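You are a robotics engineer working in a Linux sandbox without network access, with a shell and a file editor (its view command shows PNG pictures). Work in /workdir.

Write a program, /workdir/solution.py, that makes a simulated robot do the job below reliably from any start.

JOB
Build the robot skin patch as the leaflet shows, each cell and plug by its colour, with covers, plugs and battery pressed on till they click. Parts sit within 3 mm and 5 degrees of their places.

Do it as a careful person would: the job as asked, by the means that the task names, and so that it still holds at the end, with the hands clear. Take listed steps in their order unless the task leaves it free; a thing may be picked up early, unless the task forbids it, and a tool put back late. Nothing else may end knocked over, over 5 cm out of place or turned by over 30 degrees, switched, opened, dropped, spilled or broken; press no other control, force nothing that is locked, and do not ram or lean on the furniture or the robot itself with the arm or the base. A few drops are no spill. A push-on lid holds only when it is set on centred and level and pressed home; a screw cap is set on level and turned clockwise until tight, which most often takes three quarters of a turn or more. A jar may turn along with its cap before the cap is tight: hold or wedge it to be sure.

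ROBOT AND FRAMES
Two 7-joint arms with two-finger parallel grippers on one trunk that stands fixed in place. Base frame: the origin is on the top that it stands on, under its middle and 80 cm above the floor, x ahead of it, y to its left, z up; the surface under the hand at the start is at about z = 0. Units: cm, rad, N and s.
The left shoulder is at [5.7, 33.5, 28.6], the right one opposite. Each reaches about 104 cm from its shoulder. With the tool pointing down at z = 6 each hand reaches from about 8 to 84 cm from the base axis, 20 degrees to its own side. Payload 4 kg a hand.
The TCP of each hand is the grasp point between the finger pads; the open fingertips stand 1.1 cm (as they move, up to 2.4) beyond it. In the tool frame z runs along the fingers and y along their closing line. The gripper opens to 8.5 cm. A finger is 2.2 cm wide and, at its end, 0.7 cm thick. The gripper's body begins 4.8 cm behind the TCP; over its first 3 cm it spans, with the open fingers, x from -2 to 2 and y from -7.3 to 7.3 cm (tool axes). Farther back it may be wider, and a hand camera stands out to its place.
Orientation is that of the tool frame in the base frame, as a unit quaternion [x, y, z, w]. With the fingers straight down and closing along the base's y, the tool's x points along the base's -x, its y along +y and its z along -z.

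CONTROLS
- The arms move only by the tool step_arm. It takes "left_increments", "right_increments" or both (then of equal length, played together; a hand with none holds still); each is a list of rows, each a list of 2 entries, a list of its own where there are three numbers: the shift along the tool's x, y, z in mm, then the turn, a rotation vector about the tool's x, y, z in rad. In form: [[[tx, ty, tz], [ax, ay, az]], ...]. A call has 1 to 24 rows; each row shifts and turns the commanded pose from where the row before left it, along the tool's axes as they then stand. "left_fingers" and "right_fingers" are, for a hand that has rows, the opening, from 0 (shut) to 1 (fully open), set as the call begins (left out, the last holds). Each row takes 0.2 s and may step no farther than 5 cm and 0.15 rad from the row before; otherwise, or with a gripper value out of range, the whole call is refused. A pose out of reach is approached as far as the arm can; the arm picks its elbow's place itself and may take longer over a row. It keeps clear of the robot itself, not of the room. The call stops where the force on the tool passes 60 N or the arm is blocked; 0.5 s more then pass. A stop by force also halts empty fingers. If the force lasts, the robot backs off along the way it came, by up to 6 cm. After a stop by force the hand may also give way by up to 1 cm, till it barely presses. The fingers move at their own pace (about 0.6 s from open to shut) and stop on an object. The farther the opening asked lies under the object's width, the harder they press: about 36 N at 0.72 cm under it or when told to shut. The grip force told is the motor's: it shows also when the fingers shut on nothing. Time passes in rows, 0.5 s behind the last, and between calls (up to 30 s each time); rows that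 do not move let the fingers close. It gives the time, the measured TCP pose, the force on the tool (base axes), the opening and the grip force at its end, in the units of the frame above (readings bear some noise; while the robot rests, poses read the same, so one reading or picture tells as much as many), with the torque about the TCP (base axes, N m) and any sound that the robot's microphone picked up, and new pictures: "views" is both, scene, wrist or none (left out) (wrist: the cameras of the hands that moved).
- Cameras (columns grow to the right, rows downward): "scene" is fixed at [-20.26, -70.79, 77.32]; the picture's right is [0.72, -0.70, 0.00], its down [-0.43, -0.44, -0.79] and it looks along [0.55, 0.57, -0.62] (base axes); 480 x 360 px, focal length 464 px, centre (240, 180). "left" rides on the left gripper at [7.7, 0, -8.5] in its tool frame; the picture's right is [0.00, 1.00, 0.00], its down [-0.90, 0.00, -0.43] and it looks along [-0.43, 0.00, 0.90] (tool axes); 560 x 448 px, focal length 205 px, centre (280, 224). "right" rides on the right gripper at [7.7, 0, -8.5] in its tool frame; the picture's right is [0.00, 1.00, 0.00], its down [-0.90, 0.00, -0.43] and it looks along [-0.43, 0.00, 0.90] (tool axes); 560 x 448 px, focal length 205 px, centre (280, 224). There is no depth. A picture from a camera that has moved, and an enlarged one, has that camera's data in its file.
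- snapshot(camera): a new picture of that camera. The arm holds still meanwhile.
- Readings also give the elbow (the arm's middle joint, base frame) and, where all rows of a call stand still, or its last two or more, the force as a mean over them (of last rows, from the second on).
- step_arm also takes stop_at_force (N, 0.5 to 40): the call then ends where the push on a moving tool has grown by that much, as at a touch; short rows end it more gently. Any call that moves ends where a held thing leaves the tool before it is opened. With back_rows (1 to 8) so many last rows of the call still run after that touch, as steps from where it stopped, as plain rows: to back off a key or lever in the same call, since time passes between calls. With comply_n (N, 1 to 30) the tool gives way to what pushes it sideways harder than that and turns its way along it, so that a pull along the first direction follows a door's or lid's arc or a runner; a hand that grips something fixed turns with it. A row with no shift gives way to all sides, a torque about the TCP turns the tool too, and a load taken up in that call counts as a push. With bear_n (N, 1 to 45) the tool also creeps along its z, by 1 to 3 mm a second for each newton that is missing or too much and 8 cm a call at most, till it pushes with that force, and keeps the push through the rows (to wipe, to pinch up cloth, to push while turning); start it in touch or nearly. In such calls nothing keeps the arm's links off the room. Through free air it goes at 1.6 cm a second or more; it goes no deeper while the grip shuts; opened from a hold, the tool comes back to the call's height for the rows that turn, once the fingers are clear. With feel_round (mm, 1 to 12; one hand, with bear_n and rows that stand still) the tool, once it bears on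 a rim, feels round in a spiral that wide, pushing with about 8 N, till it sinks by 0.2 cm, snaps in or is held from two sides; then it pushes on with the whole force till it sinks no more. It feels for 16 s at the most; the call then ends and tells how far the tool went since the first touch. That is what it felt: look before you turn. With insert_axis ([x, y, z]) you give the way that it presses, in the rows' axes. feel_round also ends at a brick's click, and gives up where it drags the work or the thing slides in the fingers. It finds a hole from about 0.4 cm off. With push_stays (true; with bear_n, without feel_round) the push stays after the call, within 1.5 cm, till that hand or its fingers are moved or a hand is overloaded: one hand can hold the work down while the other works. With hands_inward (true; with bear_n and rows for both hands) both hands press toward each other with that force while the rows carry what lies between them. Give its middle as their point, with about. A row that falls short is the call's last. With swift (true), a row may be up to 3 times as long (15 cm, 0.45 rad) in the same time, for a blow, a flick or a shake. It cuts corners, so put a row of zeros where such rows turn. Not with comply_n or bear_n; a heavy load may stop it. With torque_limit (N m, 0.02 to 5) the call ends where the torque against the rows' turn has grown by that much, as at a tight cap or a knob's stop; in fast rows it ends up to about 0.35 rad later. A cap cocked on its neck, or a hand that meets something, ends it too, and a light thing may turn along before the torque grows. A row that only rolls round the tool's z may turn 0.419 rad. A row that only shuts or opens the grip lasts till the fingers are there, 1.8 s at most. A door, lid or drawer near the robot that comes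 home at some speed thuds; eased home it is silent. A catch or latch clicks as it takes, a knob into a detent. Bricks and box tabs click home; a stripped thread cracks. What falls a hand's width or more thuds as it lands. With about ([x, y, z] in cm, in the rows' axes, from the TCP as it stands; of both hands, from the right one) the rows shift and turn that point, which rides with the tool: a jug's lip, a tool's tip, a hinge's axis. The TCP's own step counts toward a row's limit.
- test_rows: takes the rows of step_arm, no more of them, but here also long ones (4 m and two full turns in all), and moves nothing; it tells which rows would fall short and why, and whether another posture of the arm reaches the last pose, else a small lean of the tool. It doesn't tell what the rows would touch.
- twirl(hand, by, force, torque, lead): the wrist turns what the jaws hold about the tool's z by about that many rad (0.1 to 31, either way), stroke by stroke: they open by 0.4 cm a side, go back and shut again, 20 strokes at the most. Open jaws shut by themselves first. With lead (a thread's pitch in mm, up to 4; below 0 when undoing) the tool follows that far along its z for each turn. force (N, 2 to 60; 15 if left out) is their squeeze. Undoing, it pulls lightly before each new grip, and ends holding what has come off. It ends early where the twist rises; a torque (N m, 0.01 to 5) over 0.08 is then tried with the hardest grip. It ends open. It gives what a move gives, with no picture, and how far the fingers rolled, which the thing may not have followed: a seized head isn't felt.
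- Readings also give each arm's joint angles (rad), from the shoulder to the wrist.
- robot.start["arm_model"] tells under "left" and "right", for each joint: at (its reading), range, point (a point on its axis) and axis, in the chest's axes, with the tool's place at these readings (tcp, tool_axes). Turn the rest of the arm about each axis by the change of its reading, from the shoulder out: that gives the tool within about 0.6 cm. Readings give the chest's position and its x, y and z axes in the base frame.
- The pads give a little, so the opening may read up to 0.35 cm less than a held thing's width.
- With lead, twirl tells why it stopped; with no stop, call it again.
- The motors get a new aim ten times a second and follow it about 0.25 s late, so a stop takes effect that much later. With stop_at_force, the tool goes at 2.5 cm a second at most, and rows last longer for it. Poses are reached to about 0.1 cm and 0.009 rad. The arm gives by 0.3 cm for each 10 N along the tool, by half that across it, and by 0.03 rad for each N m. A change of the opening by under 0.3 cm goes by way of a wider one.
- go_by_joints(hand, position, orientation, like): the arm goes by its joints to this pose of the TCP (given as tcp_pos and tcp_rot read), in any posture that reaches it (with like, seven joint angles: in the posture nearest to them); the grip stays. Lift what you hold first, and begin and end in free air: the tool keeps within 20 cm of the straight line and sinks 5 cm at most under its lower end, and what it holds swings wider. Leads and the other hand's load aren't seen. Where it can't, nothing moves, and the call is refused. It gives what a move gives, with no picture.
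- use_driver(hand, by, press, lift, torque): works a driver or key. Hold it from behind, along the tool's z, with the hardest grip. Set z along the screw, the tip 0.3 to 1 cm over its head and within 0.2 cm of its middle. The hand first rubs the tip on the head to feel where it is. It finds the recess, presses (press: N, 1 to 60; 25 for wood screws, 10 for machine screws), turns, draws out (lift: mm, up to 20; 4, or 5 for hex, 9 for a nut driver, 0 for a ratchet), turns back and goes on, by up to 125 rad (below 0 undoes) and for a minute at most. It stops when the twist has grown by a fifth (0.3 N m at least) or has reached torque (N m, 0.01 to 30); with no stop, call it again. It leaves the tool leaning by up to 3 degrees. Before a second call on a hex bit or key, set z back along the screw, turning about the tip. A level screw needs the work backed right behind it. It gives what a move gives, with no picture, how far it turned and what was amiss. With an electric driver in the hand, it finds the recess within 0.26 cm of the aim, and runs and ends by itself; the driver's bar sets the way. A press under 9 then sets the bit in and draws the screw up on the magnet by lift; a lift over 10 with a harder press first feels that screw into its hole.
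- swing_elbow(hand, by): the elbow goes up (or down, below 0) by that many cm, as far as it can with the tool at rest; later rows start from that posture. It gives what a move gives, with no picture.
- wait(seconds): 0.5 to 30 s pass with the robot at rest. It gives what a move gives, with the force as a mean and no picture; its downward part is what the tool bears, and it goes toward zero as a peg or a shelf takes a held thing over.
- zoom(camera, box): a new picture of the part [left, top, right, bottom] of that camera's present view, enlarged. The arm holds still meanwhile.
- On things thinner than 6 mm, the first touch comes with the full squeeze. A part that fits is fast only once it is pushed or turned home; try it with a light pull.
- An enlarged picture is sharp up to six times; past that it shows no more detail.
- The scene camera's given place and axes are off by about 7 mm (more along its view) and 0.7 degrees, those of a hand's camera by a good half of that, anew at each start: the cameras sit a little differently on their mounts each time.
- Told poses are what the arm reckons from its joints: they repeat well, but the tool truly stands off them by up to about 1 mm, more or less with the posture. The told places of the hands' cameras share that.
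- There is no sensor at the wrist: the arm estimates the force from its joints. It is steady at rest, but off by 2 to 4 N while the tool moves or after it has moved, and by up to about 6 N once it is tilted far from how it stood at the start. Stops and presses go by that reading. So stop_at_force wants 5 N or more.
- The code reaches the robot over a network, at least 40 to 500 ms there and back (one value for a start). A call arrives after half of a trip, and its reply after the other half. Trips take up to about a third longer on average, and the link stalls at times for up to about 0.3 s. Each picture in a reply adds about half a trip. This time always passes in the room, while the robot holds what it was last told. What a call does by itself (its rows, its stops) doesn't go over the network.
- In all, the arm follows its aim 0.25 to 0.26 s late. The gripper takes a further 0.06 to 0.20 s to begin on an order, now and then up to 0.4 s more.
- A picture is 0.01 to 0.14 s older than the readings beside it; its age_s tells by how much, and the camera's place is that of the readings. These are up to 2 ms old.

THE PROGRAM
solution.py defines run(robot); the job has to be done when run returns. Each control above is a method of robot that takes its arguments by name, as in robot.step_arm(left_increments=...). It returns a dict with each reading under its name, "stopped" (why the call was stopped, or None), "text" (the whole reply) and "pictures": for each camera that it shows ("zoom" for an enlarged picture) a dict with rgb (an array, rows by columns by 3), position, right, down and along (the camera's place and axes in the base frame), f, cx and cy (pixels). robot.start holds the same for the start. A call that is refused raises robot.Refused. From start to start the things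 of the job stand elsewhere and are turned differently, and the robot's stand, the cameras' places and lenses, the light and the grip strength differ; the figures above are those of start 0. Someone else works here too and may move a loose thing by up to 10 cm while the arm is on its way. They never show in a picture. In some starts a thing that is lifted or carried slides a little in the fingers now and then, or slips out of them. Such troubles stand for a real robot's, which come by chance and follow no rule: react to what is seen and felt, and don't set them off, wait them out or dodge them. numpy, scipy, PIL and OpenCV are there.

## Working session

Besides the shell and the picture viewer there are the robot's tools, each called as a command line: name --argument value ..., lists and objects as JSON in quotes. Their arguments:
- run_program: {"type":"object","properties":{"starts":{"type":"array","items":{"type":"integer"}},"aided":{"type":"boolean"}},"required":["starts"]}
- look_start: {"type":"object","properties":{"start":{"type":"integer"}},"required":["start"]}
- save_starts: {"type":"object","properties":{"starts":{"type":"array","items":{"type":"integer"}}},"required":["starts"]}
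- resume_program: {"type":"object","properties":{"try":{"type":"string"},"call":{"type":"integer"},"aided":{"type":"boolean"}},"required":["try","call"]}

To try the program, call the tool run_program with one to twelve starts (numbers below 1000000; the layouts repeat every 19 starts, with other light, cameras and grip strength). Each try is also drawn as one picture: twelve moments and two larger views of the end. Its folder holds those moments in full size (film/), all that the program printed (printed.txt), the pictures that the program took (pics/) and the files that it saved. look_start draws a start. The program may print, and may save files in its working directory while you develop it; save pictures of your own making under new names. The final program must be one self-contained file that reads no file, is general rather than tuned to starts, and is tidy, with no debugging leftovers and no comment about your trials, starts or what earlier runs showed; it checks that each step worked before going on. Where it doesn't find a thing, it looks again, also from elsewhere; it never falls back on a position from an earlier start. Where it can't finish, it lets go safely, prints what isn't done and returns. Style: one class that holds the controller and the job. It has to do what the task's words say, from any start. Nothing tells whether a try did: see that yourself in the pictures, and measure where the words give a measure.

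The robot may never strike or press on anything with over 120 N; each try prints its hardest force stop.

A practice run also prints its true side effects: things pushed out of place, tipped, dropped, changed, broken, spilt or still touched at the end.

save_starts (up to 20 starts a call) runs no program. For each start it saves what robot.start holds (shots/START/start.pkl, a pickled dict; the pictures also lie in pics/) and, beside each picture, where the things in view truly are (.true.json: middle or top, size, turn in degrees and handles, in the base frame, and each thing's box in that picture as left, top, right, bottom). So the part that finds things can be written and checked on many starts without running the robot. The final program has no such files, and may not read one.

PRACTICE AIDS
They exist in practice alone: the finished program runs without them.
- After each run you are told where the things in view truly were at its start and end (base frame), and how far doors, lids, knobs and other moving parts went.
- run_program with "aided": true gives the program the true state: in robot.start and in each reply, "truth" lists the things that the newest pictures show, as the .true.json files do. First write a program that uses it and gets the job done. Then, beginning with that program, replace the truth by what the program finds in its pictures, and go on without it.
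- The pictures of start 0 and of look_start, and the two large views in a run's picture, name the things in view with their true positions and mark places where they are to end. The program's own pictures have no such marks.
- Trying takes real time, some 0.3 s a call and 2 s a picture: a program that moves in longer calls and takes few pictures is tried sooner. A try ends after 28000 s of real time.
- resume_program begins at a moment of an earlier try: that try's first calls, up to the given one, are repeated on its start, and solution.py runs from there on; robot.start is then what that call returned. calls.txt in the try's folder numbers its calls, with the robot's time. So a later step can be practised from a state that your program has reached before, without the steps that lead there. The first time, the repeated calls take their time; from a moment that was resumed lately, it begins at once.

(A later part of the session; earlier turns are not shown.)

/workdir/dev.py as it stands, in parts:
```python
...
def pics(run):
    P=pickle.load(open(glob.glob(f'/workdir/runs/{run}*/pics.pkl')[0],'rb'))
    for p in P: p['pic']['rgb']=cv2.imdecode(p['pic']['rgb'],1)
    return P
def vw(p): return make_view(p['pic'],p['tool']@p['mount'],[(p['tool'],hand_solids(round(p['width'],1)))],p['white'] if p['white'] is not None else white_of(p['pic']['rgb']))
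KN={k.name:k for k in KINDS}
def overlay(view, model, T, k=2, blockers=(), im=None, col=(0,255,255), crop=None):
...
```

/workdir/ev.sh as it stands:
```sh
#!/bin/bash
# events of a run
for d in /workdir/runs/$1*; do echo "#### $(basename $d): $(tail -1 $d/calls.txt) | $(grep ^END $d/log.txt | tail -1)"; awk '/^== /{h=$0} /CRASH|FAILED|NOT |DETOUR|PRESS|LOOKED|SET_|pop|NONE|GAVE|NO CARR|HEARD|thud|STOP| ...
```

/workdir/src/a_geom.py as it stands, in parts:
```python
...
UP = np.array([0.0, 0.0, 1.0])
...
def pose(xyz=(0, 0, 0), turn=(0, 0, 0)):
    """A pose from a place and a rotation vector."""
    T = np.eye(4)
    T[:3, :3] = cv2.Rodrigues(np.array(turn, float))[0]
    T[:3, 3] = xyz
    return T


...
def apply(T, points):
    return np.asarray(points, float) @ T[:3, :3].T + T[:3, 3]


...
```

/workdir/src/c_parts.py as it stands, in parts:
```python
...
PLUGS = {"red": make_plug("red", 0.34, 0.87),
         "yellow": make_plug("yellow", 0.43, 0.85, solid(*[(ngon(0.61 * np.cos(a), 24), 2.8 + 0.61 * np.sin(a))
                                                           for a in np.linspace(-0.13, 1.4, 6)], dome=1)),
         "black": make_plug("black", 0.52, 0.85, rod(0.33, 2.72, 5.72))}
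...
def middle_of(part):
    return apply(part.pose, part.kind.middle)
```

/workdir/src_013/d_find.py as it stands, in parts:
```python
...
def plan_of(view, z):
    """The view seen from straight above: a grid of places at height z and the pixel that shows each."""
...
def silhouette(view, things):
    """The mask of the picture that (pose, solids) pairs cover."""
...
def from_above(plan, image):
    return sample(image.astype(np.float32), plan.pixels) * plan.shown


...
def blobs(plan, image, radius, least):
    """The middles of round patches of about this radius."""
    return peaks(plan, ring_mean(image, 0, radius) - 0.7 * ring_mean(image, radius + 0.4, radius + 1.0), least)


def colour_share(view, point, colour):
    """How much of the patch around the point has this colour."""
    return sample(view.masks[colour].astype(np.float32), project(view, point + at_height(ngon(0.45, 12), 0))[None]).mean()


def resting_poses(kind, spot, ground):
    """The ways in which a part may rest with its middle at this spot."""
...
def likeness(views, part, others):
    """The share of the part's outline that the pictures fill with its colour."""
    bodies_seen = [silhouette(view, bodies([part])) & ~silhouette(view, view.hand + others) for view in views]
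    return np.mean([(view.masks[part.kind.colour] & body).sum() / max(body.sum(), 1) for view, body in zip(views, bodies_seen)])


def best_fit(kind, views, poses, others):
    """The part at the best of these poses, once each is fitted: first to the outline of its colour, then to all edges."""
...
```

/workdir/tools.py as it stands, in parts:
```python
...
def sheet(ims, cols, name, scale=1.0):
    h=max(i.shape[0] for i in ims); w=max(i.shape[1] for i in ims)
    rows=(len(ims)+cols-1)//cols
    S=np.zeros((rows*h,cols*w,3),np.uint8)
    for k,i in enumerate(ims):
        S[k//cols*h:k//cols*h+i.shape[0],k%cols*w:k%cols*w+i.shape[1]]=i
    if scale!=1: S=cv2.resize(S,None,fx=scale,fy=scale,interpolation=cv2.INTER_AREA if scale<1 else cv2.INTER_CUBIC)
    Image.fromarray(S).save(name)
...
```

run_program --starts '[12,16,3,9]'

```text
start 12: the program ran to its end; ended at 2204 s after 1067 calls; force stops 0; side effects: none; picture: runs/014_start12/film.png
truly, at the start (base frame, cm): skin carrier middle [31.0, 0.4, 1.0], turned -91.0 degrees; range cell middle [31.2, 34.9, 1.5], turned -90.0 degrees; force cell middle [41.1, 29.1, 1.5], turned 170.0 degrees; heat cell middle [41.9, 43.6, 1.4], turned 133.0 degrees; force cell middle [32.9, 40.4, 1.5], turned -6.0 degrees; force cell middle [31.2, 28.1, 1.5], turned -90.0 degrees; range cell middle [41.2, 35.8, 1.5], turned 10.0 degrees; heat cell middle [35.3, 22.8, 1.5], turned -78.0 degrees; skin hub middle [20.9, -20.0, 1.5], turned -89.0 degrees; cell cover middle [38.2, -18.0, 1.5], turned -90.0 degrees; cell cover middle [38.2, -25.0, 1.5], turned -90.0 degrees; cell cover middle [39.9, -32.5, 1.5], turned 85.0 degrees; cell cover middle [38.0, -50.8, 0.9], turned -174.0 degrees; cell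 cover middle [30.7, -18.0, 1.5], turned -90.0 degrees; cell cover middle [32.3, -25.9, 1.5], turned 0.0 degrees; cell cover middle [30.7, -32.0, 1.5], turned -90.0 degrees
truly, at the end (base frame, cm): skin carrier middle [31.0, 0.4, 1.0], turned -91.0 degrees; range cell middle [31.1, 4.4, 2.3], turned -91.0 degrees; force cell middle [36.0, 7.1, 2.3], turned 149.0 degrees; heat cell middle [26.2, 1.7, 2.3], turned -91.0 degrees; force cell middle [31.2, 10.0, 2.3], turned -91.0 degrees; force cell middle [31.0, -1.2, 2.3], turned -151.0 degrees; range cell middle [26.3, 7.3, 2.3], turned -91.0 degrees; heat cell middle [35.9, 1.5, 2.3], turned -31.0 degrees; skin hub middle [33.6, -8.8, 2.3], turned -91.0 degrees; cell cover middle [31.0, -1.2, 2.4], turned -91.0 degrees; cell cover middle [26.2, 1.7, 2.4], turned -31.0 degrees; cell cover middle [31.2, 10.0, 2.4], turned -151.0 degrees; cell cover middle [31.1, 4.4, 2.4], turned -91.0 degrees; cell cover middle [35.9, 1.5, 2.4], turned -31.0 degrees; terminator plug middle [29.7, -8.2, 4.1], turned -150.0 degrees; lamp plug middle [33.4, -8.9, 4.0], turned 171.0 degrees
Not done: red plug, battery

start 16: the program ran to its end; ended at 1057 s after 584 calls; force stops 0; side effects: none; picture: runs/014_start16/film.png
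truly, at the start (base frame, cm): skin carrier middle [23.4, -3.0, 1.0], turned -93.0 degrees; range cell middle [27.7, 29.5, 1.5], turned -69.0 degrees; force cell middle [33.0, 23.1, 1.5], turned -90.0 degrees; heat cell middle [36.1, 36.6, 1.5], turned -1.0 degrees; force cell middle [29.2, 39.8, 1.5], turned 115.0 degrees; force cell middle [26.2, 23.1, 1.5], turned -90.0 degrees; range cell middle [33.0, 29.9, 1.5], turned -90.0 degrees; heat cell middle [31.6, 17.7, 1.5], turned 78.0 degrees; skin hub middle [14.9, -21.9, 1.4], turned -59.0 degrees; cell cover middle [33.2, -23.0, 1.5], turned -90.0 degrees; cell cover middle [34.7, -30.0, 1.5], turned 79.0 degrees; cell cover middle [33.2, -37.0, 1.5], turned -90.0 degrees; cell cover middle [31.0, -54.9, 0.9], turned 45.0 degrees; cell cover middle [25.7, -23.0, 1.5], turned -90.0 degrees; cell cover middle [25.7, -30.0, 1.5], turned -90.0 degrees; cell cover middle [25.7, -37.0, 1.5], turned -90.0 degrees
truly, at the end (base frame, cm): skin carrier middle [23.4, -3.0, 1.0], turned -93.0 degrees; range cell middle [23.6, 0.9, 2.3], turned -93.0 degrees; force cell middle [28.6, 3.5, 2.3], turned -93.0 degrees; heat cell middle [28.3, -2.1, 2.3], turned -33.0 degrees; force cell middle [23.9, 6.5, 2.3], turned 27.0 degrees; force cell middle [23.3, -4.7, 2.3], turned -153.0 degrees; range cell middle [18.9, 4.0, 2.3], turned -153.0 degrees; heat cell middle [18.6, -1.6, 2.3], turned 27.0 degrees; skin hub middle [25.7, -12.4, 2.3], turned -93.0 degrees; cell cover middle [23.3, -4.6, 2.4], turned -93.0 degrees; cell cover middle [28.6, 3.5, 2.4], turned 87.0 degrees; cell cover middle [18.9, 4.0, 2.4], turned -33.0 degrees; cell cover middle [18.6, -1.6, 2.4], turned 147.0 degrees; cell cover middle [23.6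, 1.0, 2.4], turned -93.0 degrees; cell cover middle [28.3, -2.1, 2.4], turned -93.0 degrees; cell cover middle [23.9, 6.6, 2.4], turned 27.0 degrees
Not done: battery

start 3: the program ran to its end; ended at 863 s after 505 calls; force stops 0; side effects: none; picture: runs/014_start3/film.png
truly, at the start (base frame, cm): skin carrier middle [23.8, -12.4, 1.0], turned -95.0 degrees; range cell middle [27.2, 18.8, 1.5], turned 103.0 degrees; force cell middle [31.3, 12.4, 1.5], turned -157.0 degrees; heat cell middle [31.4, 30.2, 1.5], turned 127.0 degrees; force cell middle [26.2, 26.7, 1.5], turned -90.0 degrees; force cell middle [26.2, 13.1, 1.5], turned -90.0 degrees; range cell middle [36.1, 18.1, 1.5], turned 87.0 degrees; heat cell middle [33.0, 6.3, 1.5], turned -90.0 degrees; skin hub middle [18.4, -35.9, 1.5], turned -1.0 degrees; cell cover middle [33.1, -31.7, 1.5], turned -91.0 degrees; cell cover middle [33.0, -38.7, 1.5], turned -91.0 degrees; cell cover middle [32.8, -45.7, 1.5], turned -91.0 degrees; cell cover middle [32.8, -64.3, 0.9], turned 119.0 degrees; cell cover middle [25.6, -31.5, 1.5], turned -91.0 degrees; cell cover middle [25.5, -38.5, 1.5], turned -91.0 degrees; cell cover middle [25.3, -45.5, 1.5], turned -91.0 degrees
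truly, at the end (base frame, cm): skin carrier middle [23.8, -12.4, 1.0], turned -95.0 degrees; range cell middle [24.1, -8.5, 2.3], turned 85.0 degrees; force cell middle [29.2, -6.1, 2.3], turned -155.0 degrees; heat cell middle [19.0, -10.8, 2.3], turned 86.0 degrees; force cell middle [24.5, -2.9, 2.3], turned -155.0 degrees; force cell middle [23.6, -14.0, 2.3], turned -155.0 degrees; range cell middle [19.5, -5.2, 2.3], turned 25.0 degrees; heat cell middle [28.7, -11.6, 2.3], turned -95.0 degrees; skin hub middle [25.8, -21.8, 2.3], turned -95.0 degrees; cell cover middle [23.6, -14.0, 2.4], turned -95.0 degrees; cell cover middle [29.2, -6.0, 2.4], turned 25.0 degrees; cell cover middle [19.5, -5.2, 2.4], turned -95.0 degrees; cell cover middle [24.1, -8.4, 2.4], turned -35.0 degrees; cell cover middle [28.7, -11.6, 2.4], turned -95.0 degrees; cell cover middle [24.6, -2.8, 2.4], turned 85.0 degrees; terminator plug middle [22.2, -21.5, 3.7], turned -132.0 degrees
The skin patch is built.

start 9: the program ran to its end; ended at 954 s after 539 calls; force stops 0; side effects: none; picture: runs/014_start9/film.png
truly, at the start (base frame, cm): skin carrier middle [25.5, 0.8, 1.0], turned -165.0 degrees; range cell middle [34.0, 35.0, 1.5], turned 35.0 degrees; force cell middle [39.3, 27.8, 1.5], turned -89.0 degrees; heat cell middle [39.1, 41.4, 1.5], turned -89.0 degrees; force cell middle [32.3, 41.3, 1.5], turned -89.0 degrees; force cell middle [32.5, 25.1, 1.5], turned -129.0 degrees; range cell middle [39.2, 34.6, 1.5], turned -89.0 degrees; heat cell middle [39.4, 21.0, 1.5], turned -89.0 degrees; skin hub middle [20.0, -29.2, 1.5], turned -75.0 degrees; cell cover middle [38.2, -18.0, 1.5], turned -90.0 degrees; cell cover middle [38.2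, -25.0, 1.5], turned -90.0 degrees; cell cover middle [38.2, -32.0, 1.5], turned -90.0 degrees; cell cover middle [40.1, -42.0, 1.4], turned 113.0 degrees; cell cover middle [30.7, -18.0, 1.5], turned -90.0 degrees; cell cover middle [31.9, -26.2, 1.5], turned -176.0 degrees; cell cover middle [30.7, -32.0, 1.5], turned -90.0 degrees
truly, at the end (base frame, cm): skin carrier middle [25.5, 0.7, 1.0], turned -165.0 degrees; range cell middle [29.4, 1.7, 2.3], turned -45.0 degrees; force cell middle [34.8, 3.2, 2.3], turned -166.0 degrees; heat cell middle [27.9, -3.7, 2.3], turned -165.0 degrees; force cell middle [24.0, 0.3, 2.3], turned -166.0 degrees; force cell middle [33.3, -2.3, 2.3], turned 135.0 degrees; range cell middle [30.8, 7.1, 2.3], turned -165.0 degrees; heat cell middle [25.4, 5.7, 2.3], turned -166.0 degrees; skin hub middle [17.3, -4.3, 2.3], turned -165.0 degrees; cell cover middle [23.9, 0.3, 2.4], turned -105.0 degrees; cell cover middle [33.3, -2.2, 2.4], turned -165.0 degrees; cell cover middle [30.8, 7.2, 2.4], turned 14.0 degrees; cell cover middle [25.4, 5.7, 2.4], turned -165.0 degrees; cell cover middle [29.4, 1.8, 2.4], turned -105.0 degrees; cell cover middle [27.9, -3.6, 2.4], turned -105.0 degrees; cell cover middle [34.8, 3.2, 2.4], turned -46.0 degrees
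The skin patch is built.
```

```bash
cd /workdir; ./ev.sh 014 150 | grep -v "#### zz" | awk '/^####/{n=0} n++<28'
```

```text
#### 014_start12: 1067 2203.9 s step_arm | END red plug False try 8 cpu 313 real 2780
== cover [-6.8, 4.8] c287
  PICK FAILED
== cover [-1.2, -4.8] c366
SURVEYED ('right', 28, -4)
== red plug [9.2, -0.8] c425
  PRESS_HOME False
  LOOKED AROUND [30.1, -8.8, 2.1]
  GAVE UP red plug
== red plug [9.2, -0.8] c460
SURVEYED ('left', 28, -4)
SURVEYED ('right', 28, -4)
SURVEYED ('right', 22, 7)
SURVEYED ('left', 22, 7)
SURVEYED ('left', 35, 3)
SURVEYED ('right', 35, 3)
== red plug [9.2, -0.8] c533
SURVEYED ('right', 28, -4)
SURVEYED ('left', 28, -4)
SURVEYED ('left', 22, 7)
SURVEYED ('right', 22, 7)
SURVEYED ('right', 35, 3)
SURVEYED ('left', 35, 3)
== yellow plug [9.2, 2.6] c606
  plan NONE
  DETOUR left 2.5 pick [20.18, 23.65, 3.29] tilt 21.7 yaw -5.9 to [30.96, 25.48, 1.44] tilt 90.0 yaw 35.2
  SET_DOWN
== yellow plug [9.2, 2.6] c623
#### 014_start16: 584 1057.3 s step_arm | END battery False try 8 cpu 96 real 1370
== hub [9.2, 2.8] c367
SURVEYED ('right', 28, -4)
== red plug [9.2, -0.8] c405
  LOOKED AROUND [23.2, 41.4, 1.8]
  PICK FAILED
== battery [9.2, -6.8] c491
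    c505 r t905.6 14 [31.15, -17.72, 11.5] F[0.7, 0.7, -1.0] w0.0  STOP stopped in row 1 (right hand): the held thing left the tool 
  TRAVEL FAILED [16.15, -10.49, 9.81] tilt 45.0 yaw 86.9 [0.4, 0.2, -0.1, 2.4, -0.0, 0.3, 0.1]
  CARRY NONE
  LOOKED AROUND [32.1, -17.0, 8.9]
  SET_DOWN
== battery [9.2, -6.8] c511
  PICK FAILED
== battery [9.2, -6.8] c523
  PICK FAILED
== battery [9.2, -6.8] c537
  LOOKED AROUND [36.0, -7.8, 2.1]
== battery [9.2, -6.8] c545
  LOOKED AROUND [36.2, -8.0, 1.7]
== battery [9.2, -6.8] c553
  PICK FAILED
== battery [9.2, -6.8] c565
  LOOKED AROUND [36.4, -8.0, 2.0]
== battery [9.2, -6.8] c573
  LOOKED AROUND [36.6, -8.3, 1.6]
#### 014_start3: 505 862.6 s step_arm | END battery True try 2 cpu 57 real 1181
== battery [9.2, -6.8] c462
  plan NONE
  DETOUR right 1.5 pick [20.98, -54.27, 3.54] tilt 26.6 yaw -3.3 to [30.0, -32.0, 0.6] tilt 0.0 yaw -92.6
  SET_DOWN
#### 014_start9: 539 954.1 s step_arm | END battery True try 1 cpu 64 real 1236
== hub [9.2, 2.8] c402
SURVEYED ('right', 28, -4)
```

```bash
cd /workdir && awk '/^== red/{n++} n==1' runs/014_start12/log.txt | cut -c1-190 | head -70
```

```text
== red plug [9.2, -0.8] c425
    c426 r t798.0 15 [25.92, -54.02, 25.97] F[-0.1, 0.2, 1.3] w4.56   
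    c427 l t800.7 8 [29.02, 40.95, 11.05] F[0.8, 0.3, -0.2] w3.48   
    c428 zoom #129  
    c429 l t803.0 4 [30.25, 33.85, 11.02] F[0.7, 1.0, -0.7] w3.48   
    c430 zoom #130  
  seen red plug [28.7, 37.1, 1.8] t10 s0.39; holder [24.5, 31.7, 0.9] t10 s0.29
  plan left 0.6 pick [29.1, 37.5, 3.75] tilt 15.1 yaw 0.2 place [30.22, -9.09, 5.94] tilt 9.0 yaw -60.9
    c431 l t805.9 1 [30.26, 33.87, 11.03] F[0.5, 0.9, 0.2] w2.6 {'fingers': 0.31}  
    c432 l t808.1 6 [29.05, 38.34, 8.2] F[0.7, 1.5, 0.1] w2.6   
    c433 zoom #131  
  fit pick s0.32 d[0.0, 0.19, -0.01] r[-0.0, 0.1, -0.3]
    c434 l t810.0 2 [29.11, 38.32, 7.67] F[0.7, 0.8, 1.4] w2.6   
    c435 l t812.7 9 [29.08, 37.7, 3.78] F[0.8, 0.7, 0.4] w2.6 {'sf': 7}  
    c436 l t814.1 1 [29.1, 37.7, 3.79] F[-0.1, 1.2, 0.2] w1.68 {'fingers': 0.0}  
    c437 l t815.6 3 [29.1, 38.03, 5.74] F[0.7, 0.8, -0.7] w1.68   
    c438 l t820.3 18 [30.2, -9.15, 10.87] F[-0.7, -0.2, 0.1] w1.68   
    c439 zoom #132  
  fit measure_grip s0.32 d[0.12, -0.23, 0.41] r[3.0, 1.7, 0.0]
  fit measure_grip s0.29 d[0.03, -0.06, -0.36] r[-5.5, -3.6, -0.2]
  fit measure_grip s0.30 d[0.03, -0.1, -0.23] r[-3.3, -1.9, -0.0]
  fit measure_grip s0.35 d[0.24, -0.43, -0.06] r[-8.9, -4.6, -0.1]
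  fit measure_grip s0.43 d[0.29, -0.51, 0.13] r[-6.3, -3.0, 0.0]
  fit measure_grip s0.46 d[-0.03, 0.08, -0.42] r[-5.6, -2.5, 0.0]
    c440 l t822.8 3 [30.16, -9.06, 11.41] F[-1.3, 1.5, -0.4] w1.68   
    c441 zoom #133  
  fit measure_grip s0.50 d[0.0, -0.03, -0.0] r[-1.0, -0.1, -0.0]
    c442 zoom #134  
  fit measure_slot s0.67 d[-0.04, 0.09, -0.02] r[-0.1, 0.1, 0.2]
  fit measure_slot s0.78 d[0.01, 0.01, -0.0] r[0.1, -0.0, -0.2]
    c443 l t826.7 9 [30.14, -8.98, 8.1] F[-0.4, 0.6, 0.0] w1.68 {'sf': 14}  
    c444 zoom #135  
  fit measure_grip s0.43 d[0.03, -0.09, -0.12] r[-5.9, -2.8, -0.1]
  fit measure_grip s0.28 d[0.07, -0.2, -0.36] r[-3.6, -2.0, -0.0]
  fit measure_grip s0.49 d[0.5, -0.9, -0.07] r[-11.8, -6.4, -0.2]
    c445 l t828.9 2 [30.15, -8.98, 7.72] F[-0.2, 1.4, 0.7] w1.68   
    c446 l t831.2 7 [30.18, -9.02, 6.66] F[0.2, 0.7, 4.5] w1.68 {'sf': 7}  
    c447 l t833.3 6 [30.28, -9.12, 6.43] F[0.3, 1.2, 13.5] w1.68 {'bear_n': 14}  
    c448 l t835.3 6 [30.33, -9.17, 6.39] F[-0.2, 1.3, 17.7] w1.64 {'bear_n': 19}  
    c449 l t852.4 6 [30.2, -8.76, 6.39] F[-2.9, 0.3, 9.8] w1.64 {'bear_n': 14, 'feel_round': 3}  
  seat ok togo [0.06, 0.18, 0.02] clicks 7
    c450 l t854.3 1 [30.24, -8.72, 6.41] F[-0.8, 0.8, 1.5] w2.24 {'fingers': 0.26}  
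    c451 l t856.0 4 [30.31, -8.59, 9.22] F[1.4, 0.3, 0.2] w2.24   
    c452 l t857.6 1 [30.31, -8.58, 9.19] F[1.0, 0.5, 0.2] w0.0 {'fingers': 0.0}  
    c453 l t859.0 2 [30.05, -8.77, 9.94] F[0.3, 0.6, 0.1] w0.0   
    c454 l t862.2 12 [30.08, -8.8, 7.31] F[-0.4, -0.1, 1.2] w0.0 {'sf': 7}  
    c455 l t864.4 6 [30.13, -8.91, 7.24] F[-0.2, 4.6, 19.2] w0.0 {'bear_n': 20}  
    c456 l t866.0 4 [30.05, -8.79, 9.58] F[-0.2, 0.7, 0.1] w0.0   
  PRESS_HOME False
    c457 l t868.3 6 [36.04, -3.11, 21.47] F[-0.4, 1.8, -1.1] w0.0   
    c458 zoom #136  
    c459 l t871.2 7 [22.09, -11.1, 21.51] F[-0.6, 1.4, 0.4] w0.0   
    c460 zoom #137  
  seen 
  LOOKED AROUND [30.1, -8.8, 2.1]
  GAVE UP red plug
END red plug False try 1 cpu 57 real 1146
```

View /workdir/runs/014_start12/film.png

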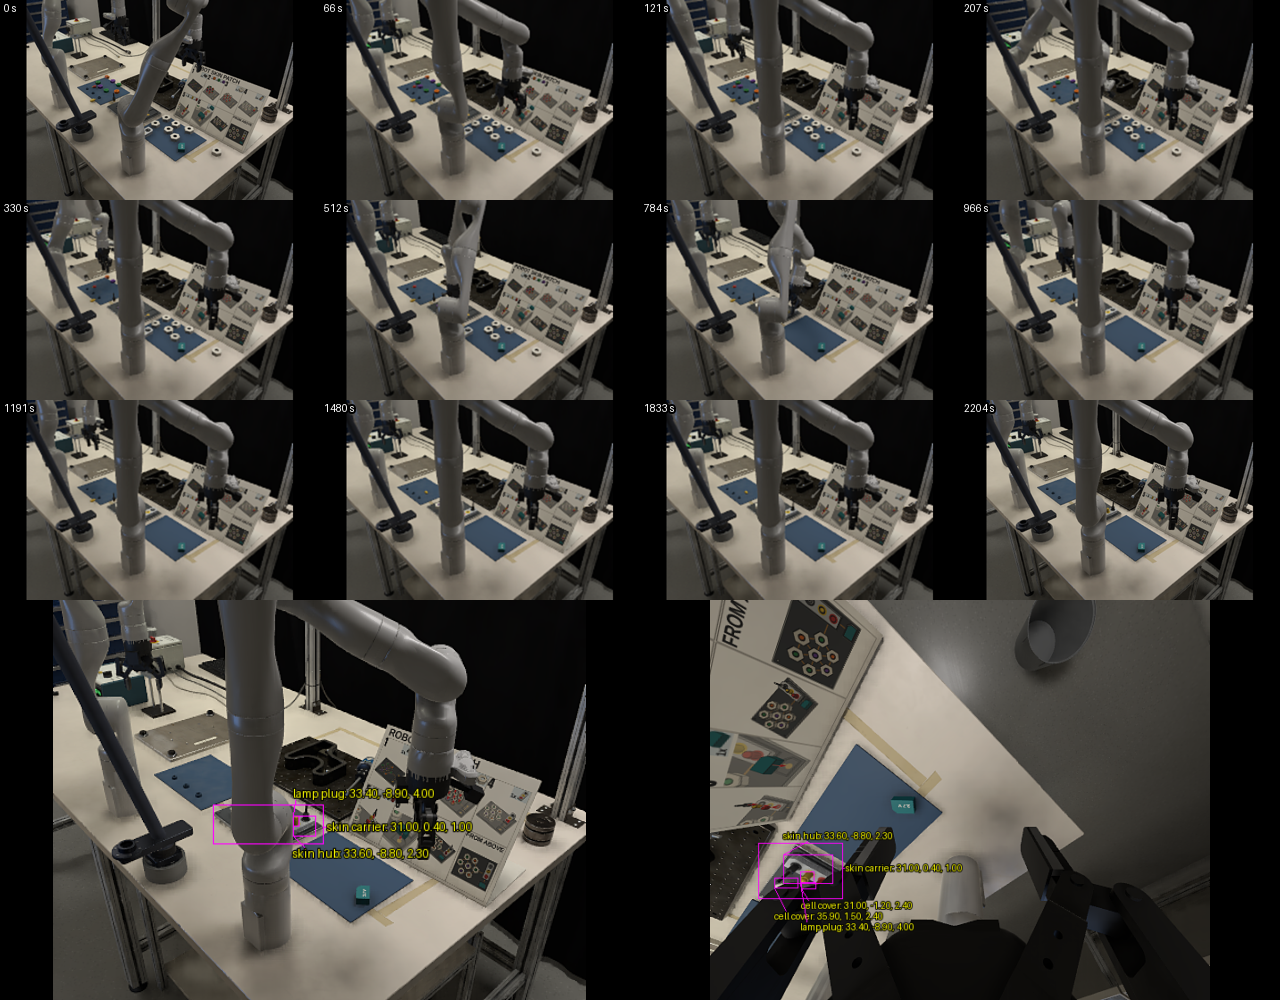

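```bash
cd /workdir && cat > show.py <<'E'
import sys
from dev import *
run=sys.argv[1]; idx=list(map(int,sys.argv[3:])); P=pics(run); ims=[]
for i in idx:
    p=P[i]; v=vw(p); im=np.clip(255*(v.tones/255.)**.7,0,255).astype(np.uint8)
    fits=[f for f in p.get('fits',[]) if f[2] in KN]
    items=[(KN[max(fits,key=lambda f:f[1])[2]],max(fits,key=lambda f:f[1])[0])] if fits else []
    for q in P[i:i+2]:
        if 'found' in q and (q is p or q['state']['n']>1 and 'found' not in p): items+=[(KN[n],T) for n,T,s in q['found']]; break
    for k,T in items: overlay(v,k.model,T,1,im=im)
    cv2.putText(im,str(i),(5,20),0,.7,(255,255,0),2); ims.append(im)
sheet(ims,min(len(ims),4 if len(ims)>6 else 3),'v.png',float(sys.argv[2]))
E
python show.py 014_start12 0.75 129 130 131 132 135 136; grep -A3 "^SURVEYED ('left', 28, 0" -B2 runs/014_start12/log.txt | grep seen | cut -c1-900
```

```text
  seen green cell [32.9, 40.4, 1.2] t3 s0.50; green cell [31.3, 28.1, 1.3] t1 s0.48; green cell [41.2, 29.1, 1.3] t2 s0.49; orange cell [35.4, 22.8, 1.3] t2 s0.45; orange cell [41.9, 43.7, 1.2] t22 s0.53; purple cell [31.2, 34.9, 1.2] t2 s0.49; purple cell [41.3, 35.9, 1.3] t1 s0.51; black plug [28.9, 16.1, 1.7] t1 s0.49; red plug [28.5, 37.2, 1.4] t88 s0.51; yellow plug [19.6, 24.2, 0.8] t74 s0.46; holder [24.1, 24.4, 0.3] t13 s0.48; holder [24.4, 31.1, 1.1] t19 s0.35; holder [24.0, 38.8, 1.2] t26 s0.34
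```

View /workdir/v.png

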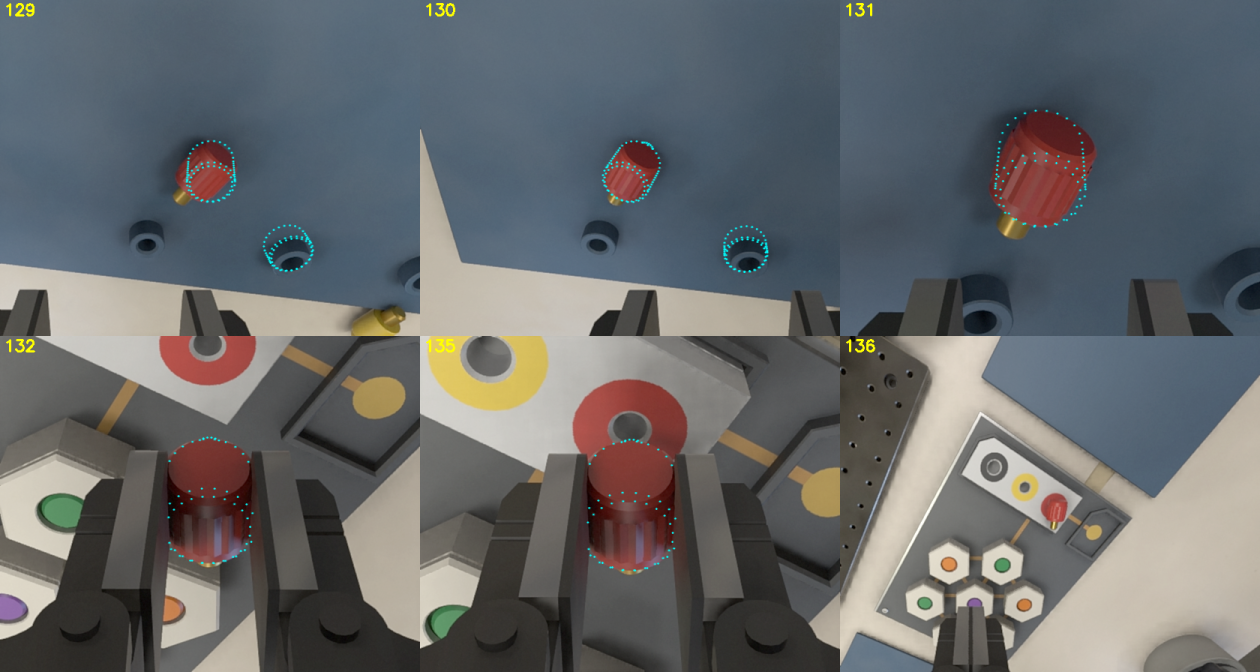

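```bash
cd /workdir && awk '/^== battery/{n++} n>=1&&n<=3' runs/014_start16/log.txt | cut -c1-170 | grep -vE "zoom #(x)" | head -64
```

```text
== battery [9.2, -6.8] c491
    c492 l t880.6 24 [25.93, 54.04, 25.94] F[-0.8, -1.7, -1.5] w2.16   
    c493 r t883.3 9 [19.13, -38.32, 10.14] F[2.1, -0.3, -0.9] w4.55   
    c494 zoom #150  
    c495 r t885.5 4 [14.84, -44.14, 10.09] F[0.7, -0.4, -1.0] w4.55   
    c496 zoom #151  
  seen battery [14.4, -38.9, 1.4] t16 s0.61
  plan right 4.0 pick [13.54, -40.34, 3.74] tilt 48.4 yaw -81.4 place [16.15, -10.49, 4.81] tilt 45.0 yaw 86.9
    c497 r t888.2 1 [14.87, -44.11, 10.09] F[0.8, -0.6, -1.2] w3.96 {'fingers': 0.46}  
    c498 r t891.5 12 [12.31, -40.21, 8.06] F[1.8, -0.1, -2.8] w3.96   
    c499 zoom #152  
  fit pick s0.69 d[0.16, 0.08, 0.02] r[0.6, 0.4, 0.2]
    c500 r t893.2 2 [12.7, -40.14, 7.6] F[1.1, -0.1, -3.9] w3.96   
    c501 r t895.9 9 [13.77, -40.31, 3.76] F[1.4, 0.0, -3.7] w3.96 {'sf': 7}  
    c502 r t897.4 1 [13.77, -40.32, 3.77] F[1.1, -0.4, -3.8] w2.99 {'fingers': 0.0}  
    c503 r t898.7 3 [13.16, -40.26, 5.67] F[3.3, 0.4, -4.2] w2.99   
    c504 r t904.5 24 [31.15, -17.73, 11.5] F[0.1, 0.9, -1.9] w0.0   
    c505 r t905.6 14 [31.15, -17.72, 11.5] F[0.7, 0.7, -1.0] w0.0  STOP stopped in row 1 (right hand): the held thing left the tool 
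  TRAVEL FAILED [16.15, -10.49, 9.81] tilt 45.0 yaw 86.9 [0.4, 0.2, -0.1, 2.4, -0.0, 0.3, 0.1]
  CARRY NONE
    c506 r t907.0 1 [31.14, -17.73, 11.49] F[0.6, 0.8, -1.0] w3.87 {'fingers': 0.46}  
    c507 r t908.6 4 [31.14, -17.68, 14.81] F[1.5, -0.2, -1.3] w3.87   
    c508 r t910.6 5 [26.26, -11.29, 21.58] F[-0.4, 0.9, -0.4] w3.87   
    c509 zoom #153  
    c510 r t913.2 6 [34.62, -24.98, 21.44] F[-0.6, 1.2, 0.6] w3.87   
    c511 zoom #154  
  seen battery [35.5, -7.5, 1.9] t6 s0.34
  LOOKED AROUND [32.1, -17.0, 8.9]
  SET_DOWN
END battery False try 1 cpu 69 real 1209
== battery [9.2, -6.8] c511
    c512 r t919.1 9 [31.57, -6.07, 10.85] F[0.6, -0.2, 0.5] w3.87   
    c513 zoom #155  
    c514 r t921.4 4 [36.32, -11.57, 10.95] F[0.7, 0.4, 1.3] w3.87   
    c515 zoom #156  
  seen battery [35.4, -7.4, 2.0] t1 s0.41
  plan right 1.5 pick [35.63, -7.16, 4.47] tilt 8.5 yaw 60.6 place [16.1, -11.57, 4.79] tilt 9.0 yaw 86.9
    c516 r t924.8 1 [36.32, -11.58, 10.95] F[0.6, 0.3, 1.0] w3.87 {'fingers': 0.46}  
    c517 r t926.5 4 [35.67, -7.23, 8.98] F[-0.4, 1.7, 0.4] w3.87   
    c518 zoom #157  
  fit pick s0.36 d[0.01, -0.03, -0.0] r[-0.3, -0.0, -0.6]
    c519 r t928.2 2 [35.71, -7.26, 8.44] F[-0.3, 1.8, 1.3] w3.87   
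    c520 r t930.9 9 [35.72, -7.22, 4.42] F[-1.1, 2.1, 0.9] w3.87 {'sf': 7}  
    c521 r t932.3 1 [35.73, -7.21, 4.46] F[-1.2, 2.1, 1.4] w2.0 {'fingers': 0.0}  
    c522 r t933.5 1 [35.73, -7.21, 4.46] F[-0.8, 2.0, 1.0] w4.2 {'fingers': 0.49}  
    c523 r t935.2 4 [35.71, -7.16, 7.8] F[-0.4, 1.2, 2.0] w4.2   
  PICK FAILED
END battery False try 2 cpu 71 real 1234
== battery [9.2, -6.8] c523
    c524 r t937.1 5 [31.59, -6.08, 11.0] F[1.5, 1.1, -0.1] w4.2   
    c525 zoom #158  
    c526 r t939.4 4 [36.17, -11.52, 11.0] F[-0.2, 1.0, -0.7] w4.2   
    c527 zoom #159  
  seen battery [36.0, -7.8, 2.1] t3 s0.38
  plan left 2.6 pick [35.82, -7.76, 4.75] tilt 3.0 yaw -119.6 place [16.07, -11.95, 5.02] tilt 0.0 yaw -93.1
    c528 r t945.1 16 [25.83, -54.01, 26.04] F[0.2, 1.7, 0.9] w4.2   
    c529 l t946.3 1 [25.96, 53.98, 25.92] F[-1.4, -0.3, -1.3] w3.87 {'fingers': 0.46}  
    c530 l t952.0 24 [31.93, 15.81, 15.57] F[-1.0, 0.5, -1.3] w3.87   
    c531 l t954.8 9 [35.6, -7.71, 9.22] F[-1.8, 0.0, -2.6] w3.87   
    c532 zoom #160  
  fit pick s0.34 d[0.03, 0.02, -0.03] r[-0.2, 0.4, -0.2]
    c533 l t956.5 2 [35.71, -7.59, 8.63] F[-1.3, -1.2, -2.1] w3.87   
    c534 l t959.1 9 [35.9, -7.64, 4.7] F[-1.9, -0.5, -1.7] w3.87 {'sf': 7}  
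    c535 l t960.6 1 [35.91, -7.67, 4.73] F[-1.8, -0.7, -1.5] w2.0 {'fingers': 0.0}  
```

```bash
cd /workdir && python show.py 014_start16 0.75 150 152 153 155 156 157
```

```text
(no output)
```

View /workdir/v.png

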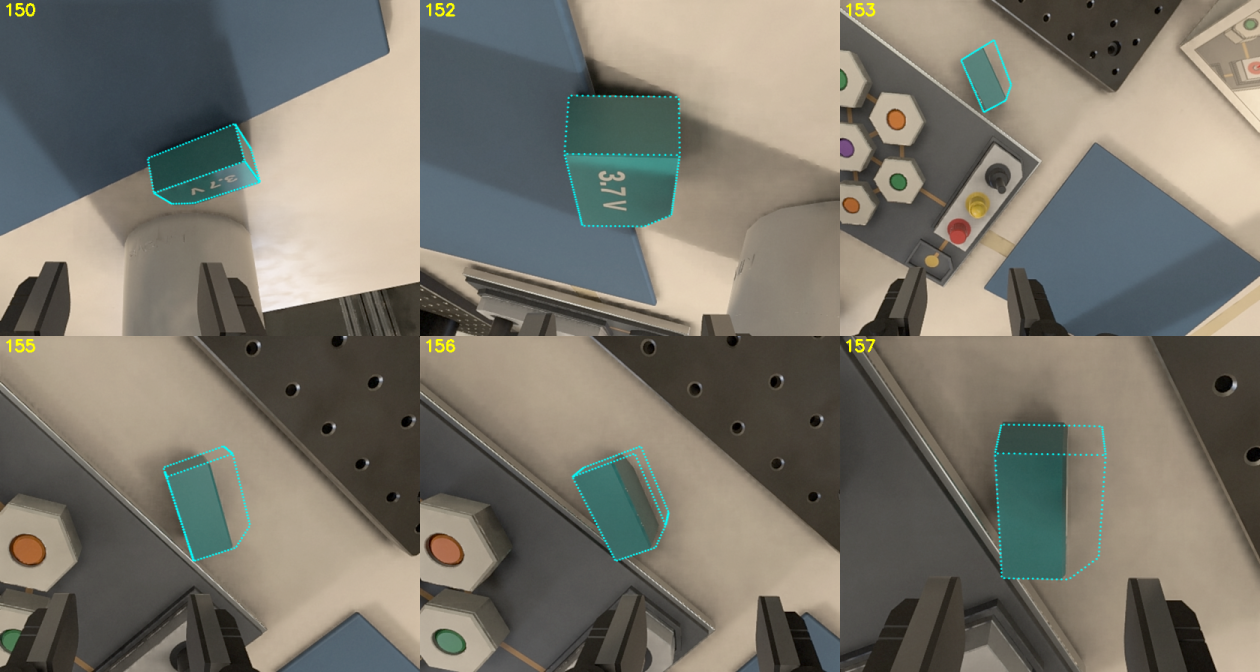

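```bash
cd /workdir && cat > t10.py <<'E'
from dev import *
P=pics('014_start12'); V=[vw(P[i]) for i in (129,130)]
k=PLUGS['red']; ground=lambda s:0.6
for v in V:
    plan=plan_of(v,2.2); free=~silhouette(v,v.hand)
    spots=blobs(plan, from_above(plan, v.masks['red'] & free),0.9,0.4); print(spots)
    for T in resting_poses(k,spots[0],ground):
        t=time.time(); p=best_fit(k,V,[T],[])
        print(np.round(T[:3,2],1),'pin',round(colour_share(v,apply(T,.4*UP),'yellow'),2),round(colour_share(v,apply(T,.4*UP),'orange'),2),'->',np.round(p.pose[:3,2],2),np.round(middle_of(p),1),round(p.score,2),round(likeness(V,p,[]),2),round(time.time()-t,2))
v=V[0]; print(v.tones[255:270:3,235:252:4].astype(int).tolist())
E
OMP_NUM_THREADS=1 python t10.py
```

```text
[array([28.83999104, 37.4765948 ,  2.2       ])]
[0. 0. 1.] pin 0.0 0.0 -> [0.12 0.16 0.98] [28.8 37.1  1.9] 0.38 0.88 0.04
[1. 0. 0.] pin 0.25 0.06 -> [ 0.93 -0.37  0.  ] [28.4 37.2  1.4] 0.6 0.89 0.03
[0.9 0.5 0. ] pin 0.0 0.0 -> [0.93 0.31 0.21] [28.8 37.6  1.7] 0.25 0.74 0.03
[0.5 0.9 0. ] pin 0.0 0.0 -> [ 0.31  0.94 -0.15] [28.3 37.2  1.7] 0.27 0.72 0.03
[0. 1. 0.] pin 0.0 0.0 -> [0.08 1.   0.01] [28.4 37.2  1.4] 0.21 0.78 0.03
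[-0.5  0.9  0. ] pin 0.0 0.0 -> [-0.77  0.62 -0.14] [28.4 37.2  1.4] 0.24 0.83 0.04
[-0.9  0.5  0. ] pin 0.0 0.0 -> [-0.94  0.3  -0.16] [28.5 37.2  1.5] 0.35 0.88 0.04
[-1.  0.  0.] pin 0.0 0.0 -> [-0.94  0.29 -0.17] [28.5 37.2  1.5] 0.34 0.88 0.04
[-0.9 -0.5  0. ] pin 0.0 0.0 -> [-0.89 -0.45 -0.11] [28.3 37.5  1.3] 0.22 0.72 0.04
[-0.5 -0.9  0. ] pin 0.0 0.0 -> [-0.48 -0.85  0.2 ] [28.7 37.3  2.1] 0.21 0.7 0.04
[-0. -1.  0.] pin 0.0 0.0 -> [-0.16 -0.98  0.13] [28.2 37.2  1.7] 0.24 0.71 0.03
[ 0.5 -0.9  0. ] pin 0.0 0.0 -> [ 0.71 -0.71  0.02] [28.4 37.2  1.3] 0.23 0.84 0.03
[ 0.9 -0.5  0. ] pin 0.08 0.05 -> [ 0.93 -0.37  0.  ] [28.4 37.2  1.4] 0.6 0.89 0.03
[array([28.93457041, 37.17988304,  2.2       ])]
[0. 0. 1.] pin 0.0 0.0 -> [0.04 0.17 0.98] [28.7 37.1  1.8] 0.39 0.88 0.03
[1. 0. 0.] pin 0.0 0.0 -> [ 0.93 -0.37  0.  ] [28.4 37.2  1.4] 0.61 0.88 0.03
[0.9 0.5 0. ] pin 0.0 0.0 -> [0.9  0.38 0.21] [28.9 37.6  1.9] 0.27 0.71 0.03
[0.5 0.9 0. ] pin 0.0 0.0 -> [ 0.29  0.94 -0.16] [28.2 37.2  1.7] 0.26 0.72 0.03
[0. 1. 0.] pin 0.0 0.0 -> [0.09 1.   0.01] [28.5 37.2  1.4] 0.21 0.77 0.03
[-0.5  0.9  0. ] pin 0.0 0.0 -> [-0.78  0.62 -0.1 ] [28.5 37.2  1.5] 0.22 0.82 0.03
[-0.9  0.5  0. ] pin 0.0 0.0 -> [-0.94  0.31 -0.16] [28.5 37.2  1.5] 0.35 0.87 0.03
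[-1.  0.  0.] pin 0.0 0.0 -> [-0.94  0.29 -0.17] [28.5 37.2  1.5] 0.35 0.87 0.04
[-0.9 -0.5  0. ] pin 0.0 0.0 -> [-0.94 -0.34 -0.07] [28.4 37.3  1.5] 0.21 0.76 0.04
[-0.5 -0.9  0. ] pin 0.0 0.0 -> [-0.58 -0.81 -0.09] [28.5 37.4  1.3] 0.2 0.72 0.04
[-0. -1.  0.] pin 0.0 0.0 -> [-0.19 -0.98  0.1 ] [28.  37.1  1.4] 0.21 0.71 0.03
[ 0.5 -0.9  0. ] pin 0.0 0.0 -> [ 0.68 -0.73 -0.05] [28.2 37.1  1.2] 0.21 0.84 0.03
[ 0.9 -0.5  0. ] pin 0.0 0.0 -> [ 0.93 -0.37 -0.  ] [28.4 37.2  1.4] 0.6 0.89 0.03
[[[57, 47, 22], [78, 59, 20], [109, 80, 31], [121, 57, 40], [124, 44, 39]], [[75, 58, 20], [96, 71, 22], [167, 131, 60], [115, 80, 33], [122, 39, 31]], [[91, 70, 23], [145, 112, 46], [138, 107, 42], [94, 74, 27], [100, 56, 26]], [[121, 92, 32], [168, 133, 61], [102, 78, 28], [87, 67, 25], [76, 57, 19]], [[176, 144, 77], [111, 85, 28], [92, 71, 27], [79, 61, 21], [76, 62, 36]]]
```

```bash
cd /workdir && awk '/^== cover \[-6.8, 4.8/{n++} n==1' runs/014_start12/log.txt | cut -c1-200 | head -16; echo; awk '/^== red/{n++} n==1' runs/014_start16/log.txt | cut -c1-250 | grep -v "^    c" | head; echo; for s in 12 16 3 9; do echo "start $s: $(grep -c 'feel_round' runs/014_start$s/log.txt) feel, $(grep -c "bear_n': 19" runs/014_start$s/log.txt) x19N"; grep "seat " runs/014_start$s/log.txt | sed 's/.*togo //; s/clicks.*//' | tr -d '\n'; echo; done
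```

```text
== cover [-6.8, 4.8] c287
    c288 r t554.4 9 [35.43, -21.98, 10.49] F[-0.1, -0.2, 1.2] w4.68   
    c289 zoom #87  
    c290 r t556.8 4 [37.23, -28.95, 10.55] F[-0.3, 0.1, 1.6] w4.68   
    c291 zoom #88  
  seen cover [38.2, -24.9, 1.6] t1 s0.54; cover [40.0, -32.4, 1.5] t1 s0.58
  plan right 1.0 pick [38.18, -24.93, 3.92] tilt 0.9 yaw 0.4 place [35.87, 7.23, 4.63] tilt 0.0 yaw 59.4
    c292 r t559.8 1 [37.22, -28.93, 10.54] F[-0.7, -0.2, 2.0] w5.08 {'fingers': 0.6}  
    c293 r t561.8 5 [38.22, -25.03, 8.4] F[0.7, 0.1, 1.1] w5.08   
    c294 zoom #89  
  fit pick s0.63 d[-0.03, -0.05, -0.13] r[-0.5, -0.2, -0.0]
    c295 r t563.7 2 [38.18, -24.94, 7.82] F[0.3, 1.2, 1.8] w5.08   
    c296 r t566.5 10 [38.2, -24.98, 3.77] F[0.3, 0.4, 0.5] w5.08 {'sf': 7}  
    c297 r t568.0 1 [38.21, -24.97, 3.79] F[-0.6, -0.2, 1.7] w0.0 {'fingers': 0.0}  
    c298 r t569.5 1 [38.21, -24.97, 3.78] F[-0.5, 0.1, 2.2] w5.4 {'fingers': 0.63}  
    c299 r t571.2 4 [38.17, -24.99, 7.09] F[0.3, -0.6, 2.1] w5.4   

== red plug [9.2, -0.8] c405
  seen red plug [23.2, 41.4, 1.8] t0 s0.58
  plan left 0.9 pick [23.86, 41.68, 3.95] tilt 17.6 yaw 20.2 place [22.37, -12.83, 6.05] tilt 18.0 yaw -62.7
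  fit pick s0.08 d[-0.07, 0.24, -0.01] r[-0.0, 0.0, 0.0]
  seen red plug [21.0, 46.6, 0.8] t83 s0.54; yellow plug [23.3, 33.3, 1.5] t90 s0.48; holder [19.6, 33.9, 1.3] t17 s0.28; holder [19.3, 26.5, 0.5] t11 s0.35; holder [19.1, 19.4, 0.3] t17 s0.42
  LOOKED AROUND [23.2, 41.4, 1.8]
  PICK FAILED
END red plug False try 1 cpu 58 real 984

start 12: 1 feel, 1 x19N
[0.03, 0.0, 0.02] [0.0, -0.02, -0.0] [0.04, -0.01, 0.03] [0.02, 0.06, -0.04] [-0.01, 0.02, -0.04] [0.06, 0.03, -0.01] [-0.04, 0.02, -0.02] [0.01, 0.04, 0.03] [0.02, -0.06, -0.01] [-0.07, -0.04, -0.08] [-0.04, -0.02, -0.1] [0.02, -0.04, 0.0] [-0.06, -0.05, -0.11] [-0.03, -0.05, -0.05] [-0.03, -0.01, 0.08] [0.06, 0.18, 0.02] [0.18, -0.3, 0.54] [0.06, 0.05, 0.17] 
start 16: 0 feel, 0 x19N
[0.03, -0.05, -0.04] [-0.02, 0.0, -0.01] [0.04, 0.01, 0.02] [0.01, 0.03, -0.04] [0.04, 0.0, 0.0] [0.04, -0.03, 0.01] [0.01, 0.01, 0.02] [-0.06, -0.03, -0.02] [-0.03, -0.02, -0.03] [-0.05, 0.01, -0.02] [-0.01, -0.03, -0.02] [0.03, -0.09, -0.06] [-0.05, 0.04, -0.14] [-0.02, -0.07, -0.01] [0.0, -0.03, 0.09] [0.04, -0.07, 0.36] [-0.0, 0.03, 0.18] [0.21, -0.07, 0.21] 
start 3: 0 feel, 2 x19N
[-0.01, 0.01, 0.01] [0.02, 0.02, 0.03] [0.04, 0.06, -0.0] [0.02, -0.01, -0.05] [-0.02, 0.04, -0.03] [0.05, -0.02, -0.03] [0.06, 0.05, -0.0] [-0.07, -0.06, -0.06] [-0.01, -0.08, -0.07] [-0.06, 0.01, 0.03] [-0.03, -0.01, -0.04] [-0.0, -0.08, -0.06] [0.0, -0.01, -0.08] [-0.05, -0.09, -0.04] [-0.01, 0.0, 0.07] [0.01, -0.05, 0.12] [0.01, -0.02, 0.24] [0.11, -0.02, 0.29] [-0.05, -0.09, -0.0] 
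start 9: 0 feel, 0 x19N
[0.03, -0.01, 0.0] [0.02, -0.03, 0.03] [0.01, 0.01, 0.02] [0.02, 0.04, -0.01] [-0.01, -0.0, -0.04] [0.01, 0.0, -0.02] [-0.03, 0.03, -0.02] [-0.05, -0.03, -0.05] [-0.01, -0.02, 0.0] [0.0, -0.04, -0.11] [0.01, 0.01, -0.02] [-0.0, -0.05, 0.01] [0.01, -0.08, -0.12] [-0.02, 0.01, -0.09] [-0.02, 0.03, 0.08] [0.04, -0.02, 0.04] [0.08, -0.12, 0.21] [0.05, -0.1, 0.2] [0.04, 0.09, 0.02] 
```

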